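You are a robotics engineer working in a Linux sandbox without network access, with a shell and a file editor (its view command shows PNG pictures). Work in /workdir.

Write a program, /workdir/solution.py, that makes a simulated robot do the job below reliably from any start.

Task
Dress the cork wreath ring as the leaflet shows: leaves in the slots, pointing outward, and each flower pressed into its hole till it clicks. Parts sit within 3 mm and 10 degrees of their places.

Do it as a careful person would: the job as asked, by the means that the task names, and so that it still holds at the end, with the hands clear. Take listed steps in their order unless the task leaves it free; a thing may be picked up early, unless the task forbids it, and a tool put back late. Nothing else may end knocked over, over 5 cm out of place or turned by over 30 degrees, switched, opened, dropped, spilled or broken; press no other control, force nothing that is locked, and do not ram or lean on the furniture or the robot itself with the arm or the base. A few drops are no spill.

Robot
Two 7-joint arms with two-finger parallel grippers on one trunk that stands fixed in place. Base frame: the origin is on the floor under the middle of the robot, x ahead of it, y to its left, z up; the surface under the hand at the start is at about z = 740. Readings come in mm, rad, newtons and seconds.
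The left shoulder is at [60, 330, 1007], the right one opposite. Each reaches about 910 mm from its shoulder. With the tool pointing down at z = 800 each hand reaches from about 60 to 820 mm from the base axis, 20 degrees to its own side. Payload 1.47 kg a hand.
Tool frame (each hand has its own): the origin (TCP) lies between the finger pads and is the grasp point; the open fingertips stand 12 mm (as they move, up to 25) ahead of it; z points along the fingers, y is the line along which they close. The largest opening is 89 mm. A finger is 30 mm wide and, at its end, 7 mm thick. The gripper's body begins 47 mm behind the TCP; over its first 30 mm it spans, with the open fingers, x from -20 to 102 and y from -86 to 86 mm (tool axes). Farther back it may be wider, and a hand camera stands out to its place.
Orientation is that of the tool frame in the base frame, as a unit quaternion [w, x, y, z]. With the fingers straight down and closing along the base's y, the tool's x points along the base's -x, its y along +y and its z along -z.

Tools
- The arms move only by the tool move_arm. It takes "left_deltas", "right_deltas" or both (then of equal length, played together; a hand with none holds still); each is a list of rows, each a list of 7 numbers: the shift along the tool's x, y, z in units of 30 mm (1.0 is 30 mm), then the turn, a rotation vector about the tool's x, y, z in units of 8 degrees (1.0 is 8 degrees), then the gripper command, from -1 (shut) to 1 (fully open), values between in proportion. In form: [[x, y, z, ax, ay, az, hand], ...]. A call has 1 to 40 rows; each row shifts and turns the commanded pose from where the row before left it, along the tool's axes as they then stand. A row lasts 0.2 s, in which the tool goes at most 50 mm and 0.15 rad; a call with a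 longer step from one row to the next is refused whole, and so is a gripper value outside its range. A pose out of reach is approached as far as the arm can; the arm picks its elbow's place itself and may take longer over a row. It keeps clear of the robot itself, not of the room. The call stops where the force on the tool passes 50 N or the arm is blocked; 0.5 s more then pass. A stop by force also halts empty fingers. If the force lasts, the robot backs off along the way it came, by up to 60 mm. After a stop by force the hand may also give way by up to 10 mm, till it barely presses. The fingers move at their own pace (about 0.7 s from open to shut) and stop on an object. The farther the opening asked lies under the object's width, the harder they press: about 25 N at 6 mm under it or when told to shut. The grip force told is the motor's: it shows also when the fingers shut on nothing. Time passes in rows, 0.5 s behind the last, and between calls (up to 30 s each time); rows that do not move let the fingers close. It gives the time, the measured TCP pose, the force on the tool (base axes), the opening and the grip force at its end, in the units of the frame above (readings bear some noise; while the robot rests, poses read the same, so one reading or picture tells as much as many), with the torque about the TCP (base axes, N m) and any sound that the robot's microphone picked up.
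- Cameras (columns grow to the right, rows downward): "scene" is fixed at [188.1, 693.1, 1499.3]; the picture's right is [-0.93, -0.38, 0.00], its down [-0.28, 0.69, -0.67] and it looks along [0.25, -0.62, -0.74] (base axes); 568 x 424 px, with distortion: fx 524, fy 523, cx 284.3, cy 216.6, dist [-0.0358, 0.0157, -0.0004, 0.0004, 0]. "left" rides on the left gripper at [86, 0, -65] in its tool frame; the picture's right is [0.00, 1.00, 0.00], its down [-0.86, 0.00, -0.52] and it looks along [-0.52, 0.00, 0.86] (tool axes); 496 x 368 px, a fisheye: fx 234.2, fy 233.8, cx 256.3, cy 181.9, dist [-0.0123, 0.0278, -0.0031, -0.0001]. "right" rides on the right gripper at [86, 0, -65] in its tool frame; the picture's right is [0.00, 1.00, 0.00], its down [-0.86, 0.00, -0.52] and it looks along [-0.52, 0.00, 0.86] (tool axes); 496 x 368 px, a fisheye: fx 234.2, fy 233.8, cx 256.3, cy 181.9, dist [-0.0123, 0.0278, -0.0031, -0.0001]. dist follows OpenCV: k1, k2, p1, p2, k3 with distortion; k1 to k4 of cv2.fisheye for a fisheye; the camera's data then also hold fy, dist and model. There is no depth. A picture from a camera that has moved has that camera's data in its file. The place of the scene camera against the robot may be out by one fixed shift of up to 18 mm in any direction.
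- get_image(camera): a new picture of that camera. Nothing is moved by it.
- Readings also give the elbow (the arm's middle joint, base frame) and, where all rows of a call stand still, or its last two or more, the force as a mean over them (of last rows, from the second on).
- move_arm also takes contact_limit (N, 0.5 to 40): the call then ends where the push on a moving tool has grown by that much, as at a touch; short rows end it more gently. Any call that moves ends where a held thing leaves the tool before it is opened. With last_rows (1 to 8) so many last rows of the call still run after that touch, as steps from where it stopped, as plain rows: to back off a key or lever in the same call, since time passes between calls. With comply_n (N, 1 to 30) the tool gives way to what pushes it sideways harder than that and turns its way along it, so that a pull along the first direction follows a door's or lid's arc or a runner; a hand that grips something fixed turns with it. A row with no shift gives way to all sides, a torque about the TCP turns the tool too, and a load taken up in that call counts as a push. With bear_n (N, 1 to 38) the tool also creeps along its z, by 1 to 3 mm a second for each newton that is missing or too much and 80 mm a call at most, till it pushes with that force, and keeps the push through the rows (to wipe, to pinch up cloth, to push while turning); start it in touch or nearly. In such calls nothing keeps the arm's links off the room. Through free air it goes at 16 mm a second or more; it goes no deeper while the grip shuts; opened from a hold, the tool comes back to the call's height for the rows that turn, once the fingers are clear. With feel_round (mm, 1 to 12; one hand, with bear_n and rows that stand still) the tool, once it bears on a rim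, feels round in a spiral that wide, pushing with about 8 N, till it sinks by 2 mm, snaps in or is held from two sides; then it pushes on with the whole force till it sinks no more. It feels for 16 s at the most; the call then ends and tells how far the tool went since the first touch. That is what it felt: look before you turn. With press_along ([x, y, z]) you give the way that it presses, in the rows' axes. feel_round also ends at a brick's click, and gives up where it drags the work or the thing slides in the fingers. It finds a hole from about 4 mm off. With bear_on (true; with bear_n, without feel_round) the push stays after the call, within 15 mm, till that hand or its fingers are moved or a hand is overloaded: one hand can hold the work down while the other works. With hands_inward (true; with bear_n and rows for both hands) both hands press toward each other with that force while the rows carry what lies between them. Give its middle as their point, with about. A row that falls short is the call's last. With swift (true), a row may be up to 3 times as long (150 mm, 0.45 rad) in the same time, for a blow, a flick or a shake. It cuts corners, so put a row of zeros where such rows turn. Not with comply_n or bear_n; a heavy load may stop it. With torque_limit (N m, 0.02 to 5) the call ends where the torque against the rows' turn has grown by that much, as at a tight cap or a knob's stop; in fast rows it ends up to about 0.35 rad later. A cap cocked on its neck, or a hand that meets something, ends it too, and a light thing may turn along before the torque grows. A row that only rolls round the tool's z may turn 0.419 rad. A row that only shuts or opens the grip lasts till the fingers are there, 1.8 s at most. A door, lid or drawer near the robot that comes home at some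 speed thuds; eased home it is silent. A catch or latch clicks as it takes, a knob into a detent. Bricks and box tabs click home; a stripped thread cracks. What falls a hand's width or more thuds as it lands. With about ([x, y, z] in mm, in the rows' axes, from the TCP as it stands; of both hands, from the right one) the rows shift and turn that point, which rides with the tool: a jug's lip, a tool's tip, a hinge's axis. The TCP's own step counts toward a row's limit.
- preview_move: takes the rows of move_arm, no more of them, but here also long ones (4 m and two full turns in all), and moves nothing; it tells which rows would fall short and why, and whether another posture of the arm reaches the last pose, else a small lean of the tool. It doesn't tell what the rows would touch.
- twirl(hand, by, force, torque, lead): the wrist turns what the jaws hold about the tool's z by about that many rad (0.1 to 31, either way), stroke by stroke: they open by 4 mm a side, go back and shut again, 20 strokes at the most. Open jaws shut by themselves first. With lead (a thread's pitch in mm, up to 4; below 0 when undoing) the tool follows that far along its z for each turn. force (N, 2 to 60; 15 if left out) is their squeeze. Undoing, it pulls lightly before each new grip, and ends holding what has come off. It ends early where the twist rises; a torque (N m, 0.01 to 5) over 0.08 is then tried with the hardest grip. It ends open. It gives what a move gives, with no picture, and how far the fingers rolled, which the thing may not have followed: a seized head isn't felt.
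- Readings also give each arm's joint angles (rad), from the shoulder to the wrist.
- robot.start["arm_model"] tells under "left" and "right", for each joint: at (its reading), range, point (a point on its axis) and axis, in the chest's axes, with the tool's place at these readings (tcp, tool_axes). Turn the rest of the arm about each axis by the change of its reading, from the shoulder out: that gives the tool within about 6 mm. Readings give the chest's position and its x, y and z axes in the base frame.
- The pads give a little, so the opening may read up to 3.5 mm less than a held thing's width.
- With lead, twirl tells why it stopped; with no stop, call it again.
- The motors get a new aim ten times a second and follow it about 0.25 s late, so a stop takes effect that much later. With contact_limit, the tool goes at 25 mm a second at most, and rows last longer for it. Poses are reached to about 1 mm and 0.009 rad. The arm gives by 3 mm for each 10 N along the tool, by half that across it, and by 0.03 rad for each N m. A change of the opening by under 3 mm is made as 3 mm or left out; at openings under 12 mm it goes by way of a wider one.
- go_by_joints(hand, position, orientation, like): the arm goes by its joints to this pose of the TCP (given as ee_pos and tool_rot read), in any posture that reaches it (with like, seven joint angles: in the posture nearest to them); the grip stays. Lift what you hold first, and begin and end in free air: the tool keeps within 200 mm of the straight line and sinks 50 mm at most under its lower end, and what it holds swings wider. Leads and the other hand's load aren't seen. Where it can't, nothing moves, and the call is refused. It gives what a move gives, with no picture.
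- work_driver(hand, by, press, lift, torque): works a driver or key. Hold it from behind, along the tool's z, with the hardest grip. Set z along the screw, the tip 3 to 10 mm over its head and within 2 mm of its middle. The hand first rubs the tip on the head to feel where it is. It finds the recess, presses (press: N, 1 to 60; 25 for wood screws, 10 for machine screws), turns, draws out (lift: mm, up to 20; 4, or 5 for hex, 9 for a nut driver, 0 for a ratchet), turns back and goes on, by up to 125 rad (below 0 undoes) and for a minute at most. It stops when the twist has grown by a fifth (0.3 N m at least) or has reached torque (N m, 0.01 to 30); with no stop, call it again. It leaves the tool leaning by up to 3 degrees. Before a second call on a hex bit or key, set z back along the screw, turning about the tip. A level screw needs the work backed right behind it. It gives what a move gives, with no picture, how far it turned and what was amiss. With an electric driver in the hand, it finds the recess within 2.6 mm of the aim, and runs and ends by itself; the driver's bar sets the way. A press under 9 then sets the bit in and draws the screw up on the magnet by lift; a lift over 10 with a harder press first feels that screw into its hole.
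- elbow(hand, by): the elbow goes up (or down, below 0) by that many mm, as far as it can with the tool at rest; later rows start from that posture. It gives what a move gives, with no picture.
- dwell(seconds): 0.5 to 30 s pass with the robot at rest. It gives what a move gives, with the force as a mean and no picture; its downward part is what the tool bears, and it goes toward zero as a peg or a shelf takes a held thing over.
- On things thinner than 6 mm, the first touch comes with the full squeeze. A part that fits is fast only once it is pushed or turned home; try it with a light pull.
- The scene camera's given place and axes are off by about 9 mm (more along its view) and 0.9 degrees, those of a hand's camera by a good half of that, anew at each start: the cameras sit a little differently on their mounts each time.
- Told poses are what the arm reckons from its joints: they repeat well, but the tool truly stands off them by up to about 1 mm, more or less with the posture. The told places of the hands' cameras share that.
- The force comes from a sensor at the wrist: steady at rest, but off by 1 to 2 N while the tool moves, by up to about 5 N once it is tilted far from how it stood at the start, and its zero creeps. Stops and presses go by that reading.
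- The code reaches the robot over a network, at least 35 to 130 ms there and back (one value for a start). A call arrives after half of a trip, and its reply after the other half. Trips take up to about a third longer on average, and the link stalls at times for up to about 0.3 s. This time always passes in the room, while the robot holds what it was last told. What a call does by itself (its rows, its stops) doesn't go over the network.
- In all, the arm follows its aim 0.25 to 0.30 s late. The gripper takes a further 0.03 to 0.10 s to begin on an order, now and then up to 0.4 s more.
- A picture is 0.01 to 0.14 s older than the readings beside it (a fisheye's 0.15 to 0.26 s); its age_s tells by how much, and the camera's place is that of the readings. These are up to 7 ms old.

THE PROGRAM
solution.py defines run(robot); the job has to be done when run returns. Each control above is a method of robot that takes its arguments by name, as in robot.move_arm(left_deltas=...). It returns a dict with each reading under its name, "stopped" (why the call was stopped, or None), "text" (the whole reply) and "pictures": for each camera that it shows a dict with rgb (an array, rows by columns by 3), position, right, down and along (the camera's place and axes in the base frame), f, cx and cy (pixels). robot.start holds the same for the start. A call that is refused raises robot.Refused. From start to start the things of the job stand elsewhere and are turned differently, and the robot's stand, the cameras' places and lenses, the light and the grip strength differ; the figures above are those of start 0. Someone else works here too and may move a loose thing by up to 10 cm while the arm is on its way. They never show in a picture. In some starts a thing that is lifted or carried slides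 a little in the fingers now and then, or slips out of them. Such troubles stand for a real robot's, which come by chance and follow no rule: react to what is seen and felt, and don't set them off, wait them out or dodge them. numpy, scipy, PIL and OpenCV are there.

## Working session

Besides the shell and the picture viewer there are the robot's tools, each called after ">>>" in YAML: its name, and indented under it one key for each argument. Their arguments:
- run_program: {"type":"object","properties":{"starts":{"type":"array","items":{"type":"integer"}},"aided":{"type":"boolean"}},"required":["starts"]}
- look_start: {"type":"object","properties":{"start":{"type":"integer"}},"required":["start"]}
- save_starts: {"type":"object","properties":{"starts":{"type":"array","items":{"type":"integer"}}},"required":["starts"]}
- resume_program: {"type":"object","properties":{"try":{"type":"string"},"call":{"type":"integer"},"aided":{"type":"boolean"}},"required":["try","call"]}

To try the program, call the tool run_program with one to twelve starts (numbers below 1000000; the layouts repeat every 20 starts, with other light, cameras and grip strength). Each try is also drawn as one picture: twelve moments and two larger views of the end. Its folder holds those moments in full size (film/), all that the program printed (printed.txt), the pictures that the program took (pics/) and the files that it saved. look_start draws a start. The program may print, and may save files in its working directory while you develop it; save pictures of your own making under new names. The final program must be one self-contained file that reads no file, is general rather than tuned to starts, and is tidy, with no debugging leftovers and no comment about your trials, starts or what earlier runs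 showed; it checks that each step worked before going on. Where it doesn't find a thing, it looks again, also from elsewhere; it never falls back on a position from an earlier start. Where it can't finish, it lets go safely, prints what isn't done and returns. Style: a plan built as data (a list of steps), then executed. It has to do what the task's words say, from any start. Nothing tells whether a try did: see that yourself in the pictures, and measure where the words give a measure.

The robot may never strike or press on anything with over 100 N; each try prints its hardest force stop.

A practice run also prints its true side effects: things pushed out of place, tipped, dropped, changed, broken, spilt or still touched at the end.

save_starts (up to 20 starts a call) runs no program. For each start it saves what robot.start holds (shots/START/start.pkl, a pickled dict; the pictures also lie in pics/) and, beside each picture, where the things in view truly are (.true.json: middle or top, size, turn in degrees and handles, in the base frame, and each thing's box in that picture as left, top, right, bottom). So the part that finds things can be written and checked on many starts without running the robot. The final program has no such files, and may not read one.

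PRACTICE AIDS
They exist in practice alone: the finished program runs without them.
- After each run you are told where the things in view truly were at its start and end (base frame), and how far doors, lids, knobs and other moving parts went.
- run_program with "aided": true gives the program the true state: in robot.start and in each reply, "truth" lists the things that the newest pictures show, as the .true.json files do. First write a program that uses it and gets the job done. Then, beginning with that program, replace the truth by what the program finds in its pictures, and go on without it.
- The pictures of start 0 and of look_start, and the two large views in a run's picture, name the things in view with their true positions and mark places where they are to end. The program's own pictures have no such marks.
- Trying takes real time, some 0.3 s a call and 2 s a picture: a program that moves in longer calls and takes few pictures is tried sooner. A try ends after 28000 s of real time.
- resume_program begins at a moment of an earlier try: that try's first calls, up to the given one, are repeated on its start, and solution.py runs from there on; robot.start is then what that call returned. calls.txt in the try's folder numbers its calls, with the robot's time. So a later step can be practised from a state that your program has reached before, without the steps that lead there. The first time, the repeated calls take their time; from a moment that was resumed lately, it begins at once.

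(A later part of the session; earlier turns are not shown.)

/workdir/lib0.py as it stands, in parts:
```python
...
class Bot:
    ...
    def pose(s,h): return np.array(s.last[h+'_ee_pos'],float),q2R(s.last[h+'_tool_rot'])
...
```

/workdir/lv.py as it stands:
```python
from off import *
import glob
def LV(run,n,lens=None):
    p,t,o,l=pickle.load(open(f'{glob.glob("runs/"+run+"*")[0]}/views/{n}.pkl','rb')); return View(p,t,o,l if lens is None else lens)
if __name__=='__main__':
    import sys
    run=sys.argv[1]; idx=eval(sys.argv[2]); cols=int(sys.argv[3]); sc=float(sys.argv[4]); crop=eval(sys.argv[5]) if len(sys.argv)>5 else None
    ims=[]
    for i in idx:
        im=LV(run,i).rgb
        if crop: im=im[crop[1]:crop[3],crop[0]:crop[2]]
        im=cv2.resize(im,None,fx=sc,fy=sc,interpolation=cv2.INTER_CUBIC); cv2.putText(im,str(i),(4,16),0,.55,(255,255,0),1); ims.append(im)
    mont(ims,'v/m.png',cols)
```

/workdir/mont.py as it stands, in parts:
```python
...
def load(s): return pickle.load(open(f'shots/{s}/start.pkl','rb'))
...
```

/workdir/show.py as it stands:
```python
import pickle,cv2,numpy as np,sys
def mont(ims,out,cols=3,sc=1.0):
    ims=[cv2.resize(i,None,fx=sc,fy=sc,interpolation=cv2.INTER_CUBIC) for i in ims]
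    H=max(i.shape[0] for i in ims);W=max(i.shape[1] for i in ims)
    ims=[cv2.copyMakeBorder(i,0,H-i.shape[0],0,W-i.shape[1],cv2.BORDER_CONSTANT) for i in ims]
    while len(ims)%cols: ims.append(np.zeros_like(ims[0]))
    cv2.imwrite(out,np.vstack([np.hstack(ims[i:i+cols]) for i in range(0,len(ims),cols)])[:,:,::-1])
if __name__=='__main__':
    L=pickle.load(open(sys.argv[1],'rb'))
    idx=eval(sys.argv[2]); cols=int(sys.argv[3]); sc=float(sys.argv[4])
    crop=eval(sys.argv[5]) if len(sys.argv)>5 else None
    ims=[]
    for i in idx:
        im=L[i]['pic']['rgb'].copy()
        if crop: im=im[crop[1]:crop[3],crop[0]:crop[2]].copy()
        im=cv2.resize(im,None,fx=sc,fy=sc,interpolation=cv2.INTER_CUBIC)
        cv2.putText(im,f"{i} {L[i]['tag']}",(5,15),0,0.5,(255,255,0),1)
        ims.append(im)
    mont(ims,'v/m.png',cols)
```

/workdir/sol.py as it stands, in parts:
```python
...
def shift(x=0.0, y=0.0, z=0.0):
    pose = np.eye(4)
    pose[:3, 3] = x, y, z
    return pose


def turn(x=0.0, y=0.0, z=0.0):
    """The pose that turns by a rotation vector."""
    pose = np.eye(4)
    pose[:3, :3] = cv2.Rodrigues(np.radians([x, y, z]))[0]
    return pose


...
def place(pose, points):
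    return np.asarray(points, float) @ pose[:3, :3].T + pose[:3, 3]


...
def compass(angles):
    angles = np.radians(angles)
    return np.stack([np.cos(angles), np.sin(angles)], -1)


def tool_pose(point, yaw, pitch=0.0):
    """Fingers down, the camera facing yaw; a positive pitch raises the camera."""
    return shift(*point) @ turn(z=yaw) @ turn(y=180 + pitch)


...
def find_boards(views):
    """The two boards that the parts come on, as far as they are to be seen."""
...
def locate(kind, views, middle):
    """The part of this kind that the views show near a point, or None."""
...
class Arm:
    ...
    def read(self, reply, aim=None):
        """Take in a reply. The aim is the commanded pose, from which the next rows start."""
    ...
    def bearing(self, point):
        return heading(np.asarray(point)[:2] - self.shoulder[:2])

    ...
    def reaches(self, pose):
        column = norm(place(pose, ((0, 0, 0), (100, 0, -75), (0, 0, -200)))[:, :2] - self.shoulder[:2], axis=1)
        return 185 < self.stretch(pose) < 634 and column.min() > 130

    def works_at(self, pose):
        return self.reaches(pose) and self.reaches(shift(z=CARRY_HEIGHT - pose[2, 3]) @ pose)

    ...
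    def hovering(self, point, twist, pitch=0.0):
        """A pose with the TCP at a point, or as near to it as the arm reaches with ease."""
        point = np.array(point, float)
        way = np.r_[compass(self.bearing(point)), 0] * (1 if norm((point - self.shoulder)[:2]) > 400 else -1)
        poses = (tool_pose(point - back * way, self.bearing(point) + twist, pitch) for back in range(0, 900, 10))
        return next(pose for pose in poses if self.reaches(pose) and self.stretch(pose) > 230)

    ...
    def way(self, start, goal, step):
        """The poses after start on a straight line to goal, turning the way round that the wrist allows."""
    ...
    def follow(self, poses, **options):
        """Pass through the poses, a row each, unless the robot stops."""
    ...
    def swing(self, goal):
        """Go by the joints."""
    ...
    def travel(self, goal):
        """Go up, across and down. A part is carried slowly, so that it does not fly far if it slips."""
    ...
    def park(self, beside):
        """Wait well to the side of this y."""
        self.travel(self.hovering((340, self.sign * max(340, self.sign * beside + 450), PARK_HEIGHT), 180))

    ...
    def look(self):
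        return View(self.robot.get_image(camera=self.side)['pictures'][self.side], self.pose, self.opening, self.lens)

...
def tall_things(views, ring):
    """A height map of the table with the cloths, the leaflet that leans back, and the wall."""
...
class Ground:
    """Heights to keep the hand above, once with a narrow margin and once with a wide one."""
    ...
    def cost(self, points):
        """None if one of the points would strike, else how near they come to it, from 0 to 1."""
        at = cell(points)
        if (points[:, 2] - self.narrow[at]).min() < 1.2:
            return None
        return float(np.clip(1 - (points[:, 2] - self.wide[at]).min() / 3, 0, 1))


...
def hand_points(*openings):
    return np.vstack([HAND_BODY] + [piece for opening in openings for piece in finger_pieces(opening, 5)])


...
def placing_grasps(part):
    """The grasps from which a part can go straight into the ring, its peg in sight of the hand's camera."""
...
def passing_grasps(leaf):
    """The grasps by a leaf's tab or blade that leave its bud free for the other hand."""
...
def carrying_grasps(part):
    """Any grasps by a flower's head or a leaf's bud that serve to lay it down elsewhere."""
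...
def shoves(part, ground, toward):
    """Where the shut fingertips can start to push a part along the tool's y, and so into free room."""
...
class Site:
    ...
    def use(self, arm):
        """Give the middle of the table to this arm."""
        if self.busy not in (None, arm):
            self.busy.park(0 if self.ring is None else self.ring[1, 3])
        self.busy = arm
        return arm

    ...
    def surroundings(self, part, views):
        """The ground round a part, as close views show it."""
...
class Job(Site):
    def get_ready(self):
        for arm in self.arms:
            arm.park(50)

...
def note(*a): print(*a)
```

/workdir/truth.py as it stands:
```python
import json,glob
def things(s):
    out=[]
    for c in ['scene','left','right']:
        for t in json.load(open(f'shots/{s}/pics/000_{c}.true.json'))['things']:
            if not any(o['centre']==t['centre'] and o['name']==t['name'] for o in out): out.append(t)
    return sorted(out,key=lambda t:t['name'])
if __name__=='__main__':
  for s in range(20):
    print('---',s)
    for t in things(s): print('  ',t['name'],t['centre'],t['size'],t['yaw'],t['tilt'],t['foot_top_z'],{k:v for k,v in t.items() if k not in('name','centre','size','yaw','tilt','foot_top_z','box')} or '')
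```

```bash
cd /workdir; cat src/z_dev.py; cat src/c_parts.py; ls runs/027_start103 runs/027_start103/views | head -40
```

```text
import os, pickle, sys, time
np.set_printoptions(precision=1, suppress=True, linewidth=250)
_n = [0]; _t = [0]
def _fmt(x):
    if isinstance(x, (float, np.floating)): return f'{x:.2f}'
    if isinstance(x, np.ndarray): return '[' + ' '.join(f'{v:.1f}' for v in x.ravel()) + ']'
    if isinstance(x, (list, tuple)): return '(' + ' '.join(_fmt(v) for v in x) + ')'
    if isinstance(x, dict): return ' '.join(f'{k}:{_fmt(v)}' for k, v in x.items())
    return str(x)[:150]
def note(*a):
    with open('log.txt', 'a') as f: f.write(f'{_t[0]:.0f}s p{_n[0] - 1} ' + ' '.join(_fmt(x) for x in a) + '\n')
_init = View.__init__
def _vinit(self, picture, tool, opening, lens):
    _init(self, picture, tool, opening, lens)
    if _t[0]:
        os.makedirs('views', exist_ok=True)
        pickle.dump((picture, tool, opening, lens), open(f'views/{_n[0]}.pkl', 'wb')); _n[0] += 1
View.__init__ = _vinit
_read = Arm.read
def _aread(self, reply, aim=None):
    _read(self, reply, aim); _t[0] = reply['time_s'] + 1e-3
    if self.side == 'right' and reply['right_elbow'][1] < -440:
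        with open('elbow.txt', 'a') as f: f.write(f"{_t[0]:.0f}s {_fmt(np.array(reply['right_elbow']))} {_fmt(self.pose[:3, 3])}\n")
    if reply.get('stopped') and 'as much as was asked' not in reply['stopped'] or 'sound' in reply['text']:
        with open('stops.txt', 'a') as f: f.write(f"{_t[0]:.0f}s {reply['stopped']} | {[l for l in reply['text'].split(chr(10)) if not l.startswith(('left', 'right', 'chest', 'time_s', 'stopped'))]}\n")
Arm.read = _aread


# ---------------------------------------------------------------- leaves and flowers

WAYS = compass(np.arange(0, 360, 6))
Part = namedtuple('Part', 'kind pose quality')


def crossings(field, valid):
    """Sub-pixel (column, row) points where a field changes its sign."""
    found = []
    for step in ((0, 1), (1, 0)):
        here, there = np.s_[:field.shape[0] - step[0], :field.shape[1] - step[1]], np.s_[step[0]:, step[1]:]
        change = (field[here] * field[there] < 0) & valid[here] & valid[there]
        fraction = field[here][change] / (field[here] - field[there])[change]
        found.append(np.argwhere(change) + fraction[:, None] * step)
    return np.vstack(found)[:, ::-1]


def local_colour(colours, mask):
    return blur(colours * mask[..., None], 1.5) / (blur(mask, 1.5)[..., None] + 1e-6)


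class Outline:
    """What one picture shows of a part, drawn on the plane through it that faces the camera."""

    def __init__(self, view, kind, middle):
        self.eye, self.depth = view.eye, norm(middle - view.eye)
        ahead = (middle - view.eye) / self.depth
        right = np.cross(view.pose[:3, 1], ahead)
        right /= norm(right)
        self.axes = np.c_[right, np.cross(ahead, right), ahead]
        scale, reach = view.focal[0] / self.depth, SHAPES[kind].size + 16
        spot, half = view.pixels(middle).round().astype(int), int(1.2 * reach * scale)
        corner = np.clip(spot - half, 0, np.array(view.labels.shape[::-1]) - 8)
        far = np.maximum(spot + half, corner + 8)
        window = np.s_[corner[1]:far[1], corner[0]:far[0]]
        colours, labels = view.colours()[window], view.labels[window]

        own = labels == LABELS[kind]
        if kind == 'poppy':  # its cup is brown in the shade, and black in the middle
            r, g, b = cv2.split(blur(colours, 0.6))
            brown = (b < 0.12 * r - 0.01) & (g > 0.22 * r) & (g < 0.55 * r)
            own = grow(shrink(own, 1), 1) | brown & grow(shrink(own | brown, 2), 3)
            own |= shrink(grow(own, 15 * scale), 15 * scale) & (b < 0.4)
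        own = shrink(grow(own | (labels == LABELS['leaf']), 1), 1) & (labels != HIDDEN)
        other = grow(grow(shrink((labels != PLAIN) & ~own, 1), 1), 1) & ~own
        wood = ~own & ~other

        core, ground = shrink(own, 1), shrink(wood, 1)
        inner, outer = local_colour(colours, core + 0.02 * own), local_colour(colours, ground)
        blend = ((colours - outer) * (inner - outer)).sum(-1) / (((inner - outer) ** 2).sum(-1) + 1e-6)
        blend = np.where(core, 1, np.where(shrink(wood, 2), 0, blend))
        edge = self.flatten(view.eye + view.rays(crossings(blend - 0.5, grow(ground, 3) & ~grow(other, 1)) + corner))
        edge = edge[norm(edge, axis=1) < reach]
        self.edge = edge[::1 + len(edge) // 110] @ WAYS.T

        every = max(1, int(round(1.4 * scale)))
        rows, columns = np.mgrid[:own.shape[0]:every, :own.shape[1]:every]
        spots = self.flatten(view.eye + view.rays(np.dstack([columns, rows]) + corner))
        near = norm(spots, axis=-1) < reach
        stalk = shrink(labels == LABELS['leaf'], 1) & (kind != 'leaf')
        self.own, self.wood, self.stalk = (spots[mask[rows, columns] & near] for mask in (own, wood, stalk))

    def flatten(self, points):
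        local = (points - self.eye) @ self.axes
        return self.depth * local[..., :2] / local[..., 2:]

    def distance(self, pose, pieces, spots):
        """How far spots, given by their reach along WAYS, lie outside the posed pieces (below 0: inside)."""
        starts = np.cumsum([0] + [len(piece) for piece in pieces[:-1]])
        bounds = np.maximum.reduceat(self.flatten(place(pose, np.vstack(pieces))) @ WAYS.T, starts)
        return (spots - bounds[:, None]).max(2).min(0)

    def overlap(self, pose, pieces):
        """Counts: the part's spots that are covered, those missed nearby, and spots covered by the wrong piece."""
        outside, green = self.distance(pose, pieces, self.own @ WAYS.T), self.stalk @ WAYS.T
        petals_on_green = (self.distance(pose, pieces[:1], green) < -1) & (self.distance(pose, pieces[1:], green) > 1)
        return np.array([(outside < 0.5).sum(), ((outside > 0.5) & (outside < 8)).sum(),
                         (self.distance(pose, pieces, self.wood @ WAYS.T) < -0.5).sum() + 2 * petals_on_green.sum()])


def edge_errors(kind, pose, outlines, soft):
    """The edges' distances from a posed part, damped beyond soft."""
    errors = np.concatenate([o.distance(pose, SHAPES[kind].pieces, o.edge) for o in outlines])
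    return np.sign(errors) * soft * np.sqrt(np.log1p((errors / soft) ** 2))


def fit_pose(kind, pose, outlines, spread):
    """Move a part's pose onto its outlines; the smaller a spread, the stiffer that axis of the part."""
    to_middle = shift(*SHAPES[kind].middle)
    before, after, x = pose @ to_middle, inv(to_middle), np.zeros(6)
    for soft in (2.0, 0.8):
        x = least_squares(lambda x: np.r_[edge_errors(kind, before @ nudge(x) @ after, outlines, soft), x / spread],
                          x, method='lm', x_scale=[1, 1, 1, 3, 3, 3], ftol=2e-3, max_nfev=80).x
    return before @ nudge(x) @ after


def quality(kind, pose, outlines):
    """How well a pose explains the outlines, from 0 to 1."""
    covered, missed, wrong = sum(o.overlap(pose, SHAPES[kind].pieces) for o in outlines)
    return covered / (covered + missed + wrong + 1.0)


def triangulate(outlines):
    """The point behind the middles of the blobs."""
    matrix, vector = np.zeros((3, 3)), np.zeros(3)
    for o in outlines:
        centre = np.zeros(2)
        for reach in (32, 28, 28):
            near = o.own[norm(o.own - centre, axis=1) < reach]
            centre = near.mean(0) if len(near) else centre
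        ray = o.axes @ np.r_[centre, o.depth]
        across = np.eye(3) - np.outer(ray, ray) / (ray @ ray)
        matrix += across + 1e-3 * np.eye(3)
        vector += across @ o.eye + 1e-3 * (o.eye + o.depth * o.axes[:, 2])
    return np.linalg.solve(matrix, vector)


# The ways in which a part can rest: its turn, how stiff that is, its origin's heights over the table,
# and how much better than the others it has to fit.
Rest = namedtuple('Rest', 'turn spread heights doubt', defaults=[0.0])
LEAF_RESTS = [Rest(turn(y=9), (1, 30, 90), (13, 14, 18, 24, 31, 37)),
              Rest(turn(y=8) @ turn(x=180), (1, 30, 90), (16, 22, 28, 34, 40)),
              Rest(turn(x=72), (5, 5, 90), (11, 14, 22, 30, 36)),
              Rest(turn(x=-72), (5, 5, 90), (11, 14, 22, 30, 36))]
FLOWER_RESTS = [Rest(turn(), (0.2, 0.2, 0.2), (14, 18, 24, 28, 32)),
                Rest(turn(y=54), (60, 0.5, 0.2), (10, 28, 34)),
                Rest(turn(y=88), (60, 0.5, 0.2), (22, 40, 46), 0.01),
                Rest(turn(y=180), (0.2, 0.2, 0.2), (36, 54, 60), 0.04)]


def locate(kind, views, middle):
    """The part of this kind that the views show near a point, or None."""
    for _ in range(2):
        outlines = [o for o in (Outline(view, kind, middle) for view in views) if len(o.edge) > 12]
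        if len(outlines) < 2:
            return None
        middle = triangulate(outlines)
    found = []
    for rest in LEAF_RESTS if kind == 'leaf' else FLOWER_RESTS:
        yaws = range(0, 360, 20) if max(rest.spread) > 1 else [0]
        guesses = [shift(*middle) @ turn(z=yaw) @ rest.turn @ inv(shift(*SHAPES[kind].middle)) for yaw in yaws]
        costs = np.array([norm(edge_errors(kind, pose, outlines, 3.0)) for pose in guesses])
        dips = [k for k in costs.argsort() if costs[k] <= min(costs[k - 1], costs[(k + 1) % len(costs)])]
        for k in dips[:2]:
            pose = fit_pose(kind, guesses[k], outlines, np.r_[50, 50, 50, rest.spread])
            afloat = min(abs(pose[2, 3] - TABLE - height) for height in rest.heights)
            found.append(Part(kind, pose, quality(kind, pose, outlines) - 0.006 * max(0, afloat - 2) - rest.doubt))
    found.sort(key=lambda part: -part.quality)
    locate.found = found
    return found[0]


# By how much a held flower seems farther off than it is, as its petals do not fill its shape evenly.
SEEMS_FARTHER = {'rose': -3.0, 'poppy': 2.0, 'dahlia': 8.0}


def dark_rim(kind):
    """The dark outline that a hand's camera sees next to a held part's peg: its centre, points, normals."""
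    if kind == 'leaf':
        normals = np.c_[-compass([-60, -48, -36, -25, 25, 36, 48, 60]), np.zeros(8)]
        return np.array([-6.9, 0, 0]), 6.9 * normals, 1.1 * normals
    normals = compass([-90, -90, -90, -50, -20, 20, 50, 90, 90, 90]) @ [[-0.64, 0, -0.77], [0, 1, 0]]
    points = 2 * normals + np.outer([3, 1.5, 0, 0, 0, 0, 0, 0, 1.5, 3], (0, 0, 1)) + (0, 0, -12)
    return np.array([0, 0, -12.0]), points, 0.8 * normals


def measure_held(view, kind, pose):
    """Correct the pose of a part that is held about upright, by where its peg and its outline show."""
    colours = blur(view.colours(), 0.5)

    def sample(points):
        return cv2.remap(colours, view.pixels(points).astype(np.float32), None, cv2.INTER_LINEAR)

    anchor, points, normals = dark_rim(kind)
    along, across = (12, 2) if kind == 'leaf' else (20, 7)
    shifts = np.stack(np.meshgrid(np.arange(-along, along, 0.15), np.arange(-across, across, 0.15), [0.0]), -1)
    shifts = place(turn(z=heading(pose[:, 0])), shifts.reshape(-1, 1, 3))
    outside, inside = (sample(place(pose, points + side * normals) + shifts) for side in (1, -1))
    step = outside[..., 0] - inside[..., 0]
    score = np.sort(step / (outside[..., 0] + inside[..., 0] + 0.05), 1)[:, :-2].mean(1)
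    if kind != 'leaf':
        score *= inside[..., 1].mean(1) > 1.15 * inside[..., 0].mean(1)
    if score.max() < 0.2:
        return None
    near = norm(shifts - shifts[score.argmax()], axis=-1)[:, 0] < 1.5
    slide = shifts[(step.mean(1) * near).argmax(), 0]
    pose = shift(*slide) @ pose

    outlines = [Outline(view, kind, place(pose, SHAPES[kind].middle))]

    def agreement(poses, within=1.0):
        return np.array([np.exp(-(edge_errors(kind, pose, outlines, 100) / within) ** 2 / 2).sum() for pose in poses])

    def ranged(pose):
        """A flower that has slid may also have come nearer or gone farther; its size shows that roughly."""
        ray, ways = place(pose, anchor) - view.eye, np.arange(-30, 37, 1.5)
        ray /= norm(ray)
        way = ways[agreement([shift(*way * ray) @ pose for way in ways], 1.5).argmax()] - SEEMS_FARTHER[kind]
        return shift(*way * ray) @ pose if norm(slide) > 4 and abs(way) > 6 else pose

    def leaned(pose):
        leans = np.arange(-25, 26)
        poses = [pose @ shift(*anchor) @ turn(y=lean) @ shift(*-anchor) for lean in leans]
        return poses[np.argmax((agreement(poses) + 3) / (1 + (leans / 20) ** 2))]

    def turned(pose):
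        """A leaf can turn on its bud; its dark midrib and its edges show how far."""
        poses = [pose @ turn(z=yaw) for yaw in np.arange(-32, 32.1, 0.5)]
        rib = np.c_[np.arange(14, 48), np.zeros(34), np.full(34, 8.5)]
        red, green, _ = np.moveaxis([sample(np.array([place(pose, rib + (0, y, 0)) for pose in poses]))
                                     for y in (0, 1.3, -1.3)], -1, 0)
        beside = green[1:].min(0) * (green > 1.3 * red).all(0)
        lit = beside > 0.6 * np.percentile(beside, 97)
        darker = (np.clip((beside - green[0]) / (green[0] + 0.1), 0, 0.3) * lit).sum(1) / (lit.sum(1) + 6)
        return poses[np.argmax(darker + 0.001 * agreement(poses))]

    return leaned(turned(pose) if kind == 'leaf' else ranged(pose))
runs/027_start103:
calls.txt
elbow.txt
film
film.png
log.txt
pics
printed.txt
solution.py
stops.txt
views

runs/027_start103/views:
0.pkl
1.pkl
10.pkl
100.pkl
101.pkl
102.pkl
103.pkl
104.pkl
105.pkl
106.pkl
107.pkl
108.pkl
109.pkl
11.pkl
110.pkl
111.pkl
112.pkl
113.pkl
114.pkl
115.pkl
116.pkl
117.pkl
118.pkl
119.pkl
12.pkl
120.pkl
121.pkl
```

```bash
cd /workdir; python3 lv.py 027_start103 "[63,64,65,66,67,68]" 3 1.0; cat off.py; cat runs/027_start103/stops.txt | head
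```

```text
import pickle,json,time
from sol import *
from lib0 import q2R
from show import mont
from truth import things
np.set_printoptions(precision=2,suppress=True,linewidth=170)
def mk(l,lens=np.zeros(7)):
    h=l['cam']; T=shift(*l['state'][h+'_ee_pos']); T[:3,:3]=q2R(l['state'][h+'_tool_rot'])
    return View(l['pic'],T,l['state'][h+'_opening'],lens)
COL=np.array([[0,0,0],[0,255,0],[255,0,0],[255,255,0],[200,0,255],[0,120,255],[0,0,0],[0,0,0],[0,0,0],[120,120,255]],np.uint8)
def over(v): return np.where(v.labels[...,None]>0,COL[v.labels]//2+v.rgb//2,v.rgb)
1013s stopped in row 5 (right hand): the held thing left the tool; the commanded pose is now the measured one | []
```

View /workdir/v/m.png

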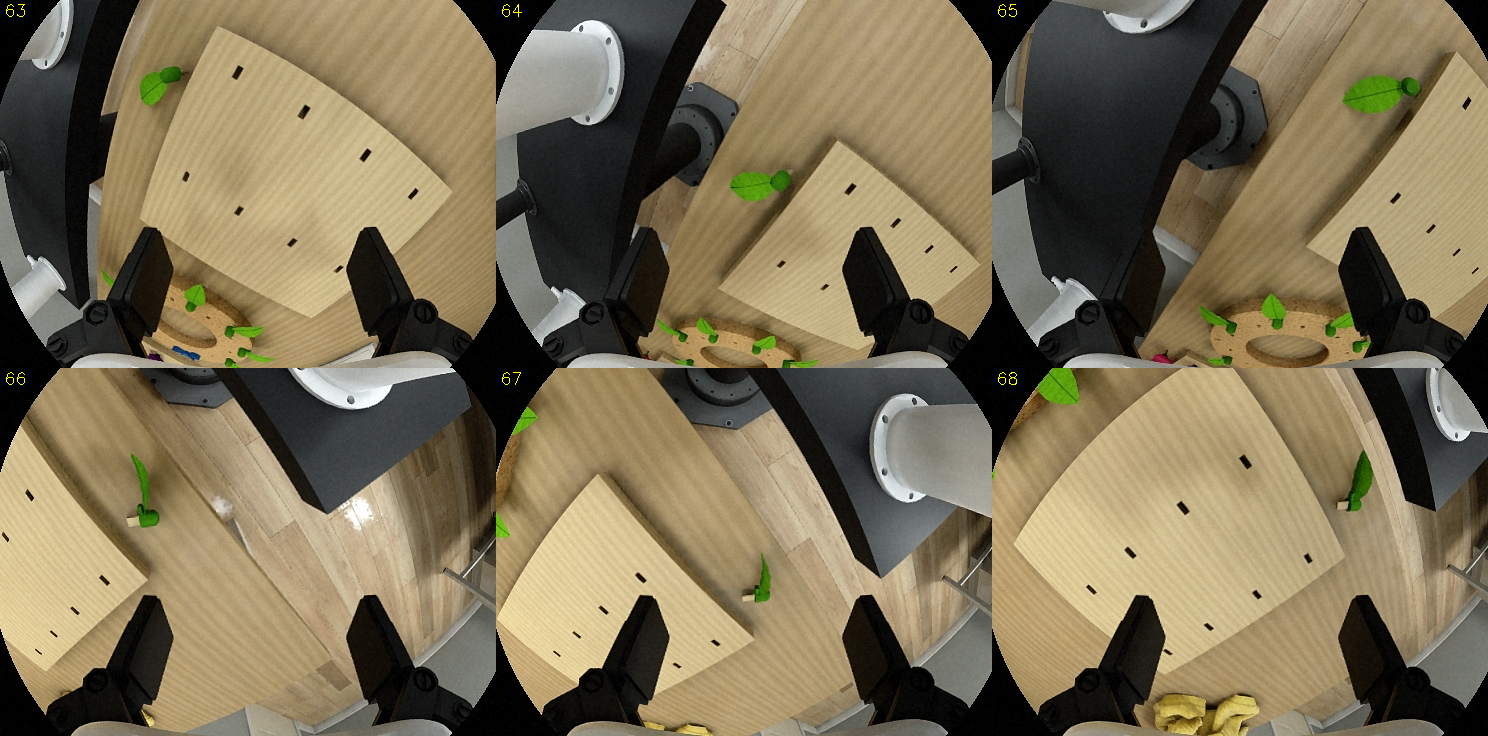

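```bash
cd /workdir; cat > t55.py <<'E'
from lv import *
import sol,sys,collections
run='027_start103'
st=pickle.load(open(f'shots/3/start.pkl','rb'))
class R: start=st
J=Job(R)
vs=[LV(run,n) for n in range(12,20)]
J.ring=shift(453.8,-19,764)@turn(z=-65.7); J.boards=find_boards(vs); J.tall=tall_things(vs,J.ring)
for a in J.arms: a.ground=Ground(J.tall)
print([(b.pose[:2,3],b.half) for b in J.boards])
for idx,mid in (((63,64,65),(298,335,762)),((66,67,68),(290,345,755))):
    views=[LV(run,n) for n in idx]
    part=locate('leaf',views,np.array(mid,float)); print(part.pose)
    g=J.surroundings(part,views)
    for arm in J.arms:
      for nm,gen in (('place',placing_grasps(part)),('carry',carrying_grasps(part)),('pass',passing_grasps(part)),('shove',shoves(part,g,J.ring[:2,3]))):
        c=collections.Counter()
        for o in gen:
            c[(arm.reaches(o.tool),arm.works_at(o.tool),g.cost(place(o.tool,hand_points(o.opening,o.width))) is not None)]+=1
        print(arm.side,nm,dict(c))
E
python3 t55.py; grep -n "part leaf" runs/026_start83/log.txt | tail -3
```

```text
board [455.  292.5] 0.0 0.7568954229354858
board [ 455.  -347.5] 0.0 0.752906322479248
[(array([455. , 292.5]), (124.0, 111.5)), (array([ 455. , -347.5]), (111.0, 111.0))]
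[[ -0.58   0.79  -0.18 312.47]
 [ -0.75  -0.61  -0.25 350.3 ]
 [ -0.31  -0.01   0.95 753.82]
 [  0.     0.     0.     1.  ]]
left place {(np.False_, np.False_, False): 11, (np.False_, np.False_, True): 31}
left carry {(np.False_, np.False_, False): 26, (np.False_, np.False_, True): 34, (np.True_, np.True_, False): 36}
left pass {}
left shove {(np.False_, np.False_, True): 7, (np.True_, np.True_, True): 5}
right place {(np.True_, np.True_, False): 11, (np.True_, np.True_, True): 27, (np.True_, np.False_, True): 4}
right carry {(np.False_, np.False_, False): 52, (np.False_, np.False_, True): 8, (np.True_, np.True_, False): 10, (np.True_, np.True_, True): 26}
right pass {}
right shove {(np.False_, np.False_, True): 8, (np.True_, np.False_, True): 4}
[[ -0.53   0.13  -0.84 298.99]
 [ -0.81   0.21   0.54 362.04]
 [  0.24   0.97  -0.   746.7 ]
 [  0.     0.     0.     1.  ]]
left place {}
left carry {}
left pass {(np.False_, np.False_, True): 12}
left shove {(np.False_, np.False_, True): 12}
right place {}
right carry {}
right pass {(np.True_, np.True_, True): 12}
right shove {(np.True_, np.False_, True): 2, (np.True_, np.True_, True): 4, (np.False_, np.False_, True): 6}
71:490s p61 part leaf [595.9 304.6 752.9] 0.77 -0.00 154.58 0.99 (2.57 [0.3 0.7 154.6])
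78:538s p67 part leaf [312.0 348.9 753.0] 17.78 -0.02 -128.38 1.00 None
82:580s p71 part leaf [527.1 355.8 763.4] 89.33 0.96 -175.73 0.93 None
```

```bash
cd /workdir; grep -h -E "REFUSED|SHORT|TROUBLE" runs/02[5-7]_start*/log.txt | grep -v "157\.[5-7]" | cut -c1-250
```

```text
290s p36 REFUSED it found no way there; nothing moved [570.5 63.4 895.0] [-0.0 -0.0 -12.9]
260s p35 TROUBLE put the left arm did not get through: stopped in row 5 (left hand): the held thing left the tool; the commanded pose is now the measured one 
192s p29 REFUSED it found no way there; nothing moved [601.5 37.2 895.0] [0.0 -0.0 9.3]
195s p29 TROUBLE put the left arm fell short 
207s p29 REFUSED it found no way there; nothing moved [462.2 423.6 895.0] [15.6 -9.0 -120.0]
796s p97 TROUBLE put the left arm did not get through: stopped in row 1 (left hand): the held thing left the tool; the commanded pose is now the measured one 
947s p112 TROUBLE put the poppy is no longer where it was 
1154s p139 TROUBLE put hole 7 and the poppy could not be lined up 
1607s p191 TROUBLE put hole 8 and the dahlia could not be lined up 
1757s p210 TROUBLE put hole 8 and the dahlia could not be lined up 
379s p45 TROUBLE put slot 6 is out of reach 
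590s p72 TROUBLE put the leaf is no longer where it was 
993s p118 TROUBLE put the poppy is no longer where it was 
910s p107 TROUBLE put the poppy is no longer where it was 
528s p66 TROUBLE put the fingers did not shut on the leaf as they should 
721s p77 REFUSED it found no way there; nothing moved [347.4 -32.7 895.0] [-0.0 0.0 -133.1]
766s p86 TROUBLE put the rose is no longer where it was 
648s p74 REFUSED it found no way there; nothing moved [371.2 -57.4 895.0] [-0.0 0.0 -155.6]
494s p61 TROUBLE put the left arm did not get through: stopped in row 5 (left hand): the held thing left the tool; the commanded pose is now the measured one 
137s p23 REFUSED it found no way there; nothing moved [649.3 9.6 895.0] [0.0 -0.0 20.7]
167s p26 TROUBLE put the left arm fell short 
633s p77 TROUBLE put the left arm did not get through: stopped in row 5 (left hand): the held thing left the tool; the commanded pose is now the measured one 
563s p70 TROUBLE put the right arm fell short 
649s p89 TROUBLE put the right arm fell short 
728s p106 TROUBLE put the right arm fell short 
816s p125 TROUBLE put the right arm fell short 
894s p142 TROUBLE put the right arm fell short 
976s p160 REFUSED it found no way there; nothing moved [280.6 350.8 870.0] [13.3 -4.3 -107.9] [347.9 234.2 869.9] (1.09 0.48 0.01 1.75 0.06 0.66 -0.21) (1.26 0.77 0.00 1.27 -0.00 0.85 -0.00)
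983s p161 TROUBLE put the right arm fell short 
1013s p168 TROUBLE put the right arm did not get through: stopped in row 5 (right hand): the held thing left the tool; the commanded pose is now the measured one 
193s p29 TROUBLE put the left arm did not get through: stopped in row 4 (left hand): the held thing left the tool; the commanded pose is now the measured one 
747s p95 REFUSED it found no way there; nothing moved [485.4 -78.5 895.0] [-0.0 -0.0 -67.9] [485.2 -78.0 894.5] (-2.05 -0.19 2.56 2.06 0.14 0.93 -1.52) (0.53 0.16 0.00 2.06 0.00 0.92 -1.42)
1008s p119 TROUBLE put the fingers did not shut on the leaf as they should 
1128s p134 REFUSED it found no way there; nothing moved [381.6 -53.5 895.0] [-0.0 0.0 -140.1] [382.1 -53.7 895.2] (-1.58 0.09 2.30 2.33 -0.09 0.87 0.08) (0.71 -0.06 0.00 2.33 0.00 0.87 0.01)
1748s p201 TROUBLE put the dahlia is no longer where it was 
136s p23 REFUSED it found no way there; nothing moved [649.5 9.8 895.0] [0.0 -0.0 20.7] [650.1 10.7 894.3] (3.06 -1.25 -1.70 1.02 -1.23 1.63 -1.85) (0.50 0.79 0.00 1.10 -0.00 1.25 -2.28)
185s p27 SHORT [664.2 15.6 870.0] [-0.4 1.1 22.0] [664.9 16.9 846.2] (3.06 -1.41 -1.57 0.99 -1.42 1.66 -1.84) (0.48 0.88 0.00 1.01 0.02 1.26 -2.29)
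185s p27 TROUBLE put the left arm fell short 
186s p27 SHORT [664.9 16.9 870.0] [-0.5 0.8 22.0] [664.2 18.8 857.6] (3.06 -1.40 -1.57 0.98 -1.41 1.68 -1.84) (0.47 0.87 0.00 1.03 0.02 1.25 -2.29)
186s p27 TROUBLE put the left arm fell short 
```

```bash
cd /workdir; grep -n -B8 -A6 "SHORT" runs/027_start92/log.txt | cut -c1-250; cat tail5.py; cat build.py final.py
```

```text
20-164s p25   push 6 [0.7 -0.5 -1.9] [1.2 0.7 -0.1] False
21-166s p25   push 6 [0.4 -0.4 -2.4] [1.1 0.8 0.6] False
22-169s p26 held [-2.3 -0.2 -0.1] [-0.0 1.0 -0.0]
23-169s p26 try slot 1 2
24-177s p26   push 3 [-0.5 -0.1 -11.1] [0.0 -0.1 0.5] False
25-179s p26   push 5 [-0.4 -0.3 -11.1] [0.3 -0.2 0.7] False
26-181s p26   push 8 [-0.5 -0.3 -11.2] [0.3 0.3 0.6] False
27-184s p27 check [1.0 -0.0 -0.0] [0.0 -0.0 0.0] 0.99
28:185s p27 SHORT [664.2 15.6 870.0] [-0.4 1.1 22.0] [664.9 16.9 846.2] (3.06 -1.41 -1.57 0.99 -1.42 1.66 -1.84) (0.48 0.88 0.00 1.01 0.02 1.26 -2.29)
29-185s p27 TROUBLE put the left arm fell short 
30:186s p27 SHORT [664.9 16.9 870.0] [-0.5 0.8 22.0] [664.2 18.8 857.6] (3.06 -1.40 -1.57 0.98 -1.41 1.68 -1.84) (0.47 0.87 0.00 1.03 0.02 1.25 -2.29)
31-186s p27 TROUBLE put the left arm fell short 
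32-194s p28 ring [563.5 -22.7] -33.13
33-244s p38 board [555.0 290.0] 0.00 0.81
34-244s p38 board [577.5 -342.5] -1.50 0.76
35-244s p38 loose ((l [648.0 240.0] 0) (l [648.0 345.0] 0) (l [585.0 240.0] 0) (l [465.0 240.0] 0) (l [585.0 345.0] 0) (l [525.0 345.0] 0) (l [715.0 388.0] 0) (r [658.0 -478.0] 0) (r [652.0 -345.0] 0) (r [505.0 -268.0] 0) (p [655.0 -270.0] 0) (p [578
36-265s p41 part leaf [645.2 267.7 758.1] 0.72 0.01 -89.95 0.99 (0.89 [0.1 0.0 -90.0])

def run(robot):
    global FLOWER_LAYINGS
    job=Job(robot)
    for s in opening_steps(job): execute(job,s)
    normal=FLOWER_LAYINGS
    def flip(kind,name):
        global FLOWER_LAYINGS
        arm=job.fetch(kind,name); job.lay_down(arm)
        spot=job.loose[0]
        part,views=job.examine(arm,spot); ground=job.surroundings(part,views)
        pose=levelled(part)[0]; opts=[]
        for yaw,pitch in product((0,180),(-33,45)):
            tool=tool_pose(place(pose,(0,0,23)),heading(pose[:,1])-90+yaw,pitch)@shift(0,0,-15)
            if (tool[:2,2]@pose[:2,2])>0: opts.append(Grasp(0,tool,inv(tool)@pose,62,44))
        g=best_grasp(arm,ground,opts); note('flipgrasp',g and tool_angles(g.tool))
        job.grip(arm,part,g); job.loose.remove(spot)
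        FLOWER_LAYINGS=[turn(y=s*a) for a in (138,134,130) for s in (1,-1)]
        try: job.lay_down(arm)
        finally: FLOWER_LAYINGS=normal
        for o in job.loose[1:]:
            if o.kind==kind: o.snags=3
    for kind,name in (('rose','hole 5'),('poppy','hole 4'),('dahlia','hole 6')):
        try: flip(kind,name)
        except Exception as e: note('flip failed',e); job.recover()
        execute(job,Step(job.put,(kind,name)))
    execute(job,Step(job.stand_clear))
import glob,sys
src=''.join(open(f).read() for f in sorted(glob.glob('/workdir/src/[a-y]_*.py')))
open('/workdir/sol.py','w').write(src+"\ndef note(*a): print(*a)\n")
open('/workdir/solution.py','w').write(src+open('/workdir/src/z_dev.py').read()+(open(sys.argv[1]).read() if len(sys.argv)>1 else ''))
import glob,re
src=''.join(open(f).read() for f in sorted(glob.glob('/workdir/src/[a-y]_*.py')))
drop=('note(','locate.found','self.force = ')
src=''.join(l for l in src.splitlines(True) if not l.strip().startswith(drop)).replace(' as refusal:',':')
assert 'note(' not in src and '.force' not in src
open('/workdir/solution.py','w').write(src)
compile(src,'solution.py','exec')
```

```bash
cd /workdir; cat > tail6.py <<'E'

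def run(robot):
    job=Job(robot); job.get_ready()
    rng=np.random.default_rng(5)
    L,Rr=job.arms
    # high parking and crossing
    for arm in (Rr,L):
        other=job.other(arm)
        job.use(arm)
        other.travel(other.hovering((340,other.sign*400,1270),180))
        note('high',other.side,other.pose[:3,3],list(other.joints))
        robot.get_image(camera='scene'); other.look()
        for x,y,tw in ((300,300,180),(280,350,120),(280,350,240),(250,380,180),(240,300,60),(240,300,300),(230,200,120),(220,120,240),(200,250,180)):
            p=(x,other.sign*y,870); pose=tool_pose(p,arm.bearing(p)+tw)
            col=norm(place(pose,((0,0,0),(100,0,-75),(0,0,-200)))[:,:2]-other.shoulder[:2],axis=1).min()
            if not arm.reaches(pose): note('skip',p,tw); continue
            try: arm.travel(pose); note('cross ok',arm.side,p,tw,col)
            except Trouble as e: note('cross BAD',arm.side,p,tw,col,e)
            arm.travel(arm.hovering((420,other.sign*100,900),180))
        arm.park(0); other.park(0)
    def off(arm,reply):
        e=np.array(reply[arm.side+'_elbow'])-arm.shoulder; return float(e[:2]@compass(arm.bearing(place(arm.pose,(0,0,-247)))+90))
    for arm in (Rr,L):
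        job.use(arm)
        for trial in range(5):
            a=(rng.uniform(300,420),arm.sign*rng.uniform(260,480),895); b=(rng.uniform(380,650),arm.sign*rng.uniform(-60,100),895)
            A=arm.hovering(a,rng.uniform(60,300)); B=arm.hovering(b,rng.uniform(60,300))
            for variant in ('elbow','swing','none'):
                arm.travel(arm.hovering((480,arm.sign*200,920),180)); arm.travel(A); t0=_t[0]; out=[]
                path=arm.way(arm.aim,B,30)
                for k in range(0,len(path),5):
                    arm.follow(arm.way(arm.aim,path[k],33)+path[k+1:k+5]); j=np.array(arm.joints[:3])
                    if variant=='elbow': arm.read(robot.elbow(hand=arm.side,by=200),arm.aim)
                    if variant=='swing': arm.swing(arm.aim)
                    out.append(' '.join(f'{v:.2f}' for v in j)+'>'+' '.join(f'{v:.2f}' for v in arm.joints[:3]))
                note(arm.side,variant,f'{_t[0]-t0:.1f}s',*out)
E
python3 build.py tail6.py
```

```text
(no output)
```

>>> run_program:
  starts: [3]
  aided: true

```text
start 3: the program ran to its end; ended at 561 s after 357 calls; force stops 0; side effects: none; picture: runs/028_start3/film.png
truly, at the start (base frame, mm): cork wreath ring middle [456.0, -20.0, 757.0], turned 24.0 degrees; leaf pick middle [365.0, 350.0, 759.0], turned -90.0 degrees; leaf pick middle [365.0, 243.0, 759.0], turned -90.0 degrees; leaf pick middle [425.0, 389.0, 759.0], turned -48.0 degrees; leaf pick middle [298.0, 330.0, 747.0], turned -128.0 degrees; leaf pick middle [485.0, 350.0, 759.0], turned -90.0 degrees; leaf pick middle [485.0, 243.0, 759.0], turned -90.0 degrees; leaf pick middle [574.0, 315.0, 754.0], turned 154.0 degrees; leaf pick middle [545.0, 243.0, 759.0], turned -90.0 degrees;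 paper rose middle [311.0, -491.0, 765.0], turned -87.0 degrees; paper poppy middle [583.0, -359.0, 756.0], turned 29.0 degrees; paper dahlia middle [321.0, -405.0, 756.0], turned -117.0 degrees; paper poppy middle [455.0, -425.0, 769.0], turned 30.0 degrees; paper rose middle [380.0, -275.0, 769.0], turned 70.0 degrees; paper dahlia middle [402.0, -509.0, 765.0], turned -103.0 degrees; paper poppy middle [530.0, -425.0, 769.0], turned 150.0 degrees
truly, at the end (base frame, mm): cork wreath ring middle [456.0, -20.0, 757.0], turned 24.0 degrees; leaf pick middle [365.0, 350.0, 759.0], turned -90.0 degrees; leaf pick middle [365.0, 243.0, 759.0], turned -90.0 degrees; leaf pick middle [425.0, 389.0, 759.0], turned -48.0 degrees; leaf pick middle [298.0, 330.0, 747.0], turned -128.0 degrees; leaf pick middle [485.0, 350.0, 759.0], turned -90.0 degrees; leaf pick middle [485.0, 243.0, 759.0], turned -90.0 degrees; leaf pick middle [574.0, 315.0, 754.0], turned 154.0 degrees; leaf pick middle [545.0, 243.0, 759.0], turned -90.0 degrees; paper rose middle [311.0, -491.0, 765.0], turned -87.0 degrees; paper poppy middle [583.0, -359.0, 756.0], turned 29.0 degrees; paper dahlia middle [321.0, -405.0, 756.0], turned -117.0 degrees; paper poppy middle [455.0, -425.0, 769.0], turned 30.0 degrees; paper rose middle [380.0, -275.0, 769.0], turned 70.0 degrees; paper dahlia middle [402.0, -509.0, 765.0], turned -103.0 degrees; paper poppy middle [530.0, -425.0, 769.0], turned 150.0 degrees
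```

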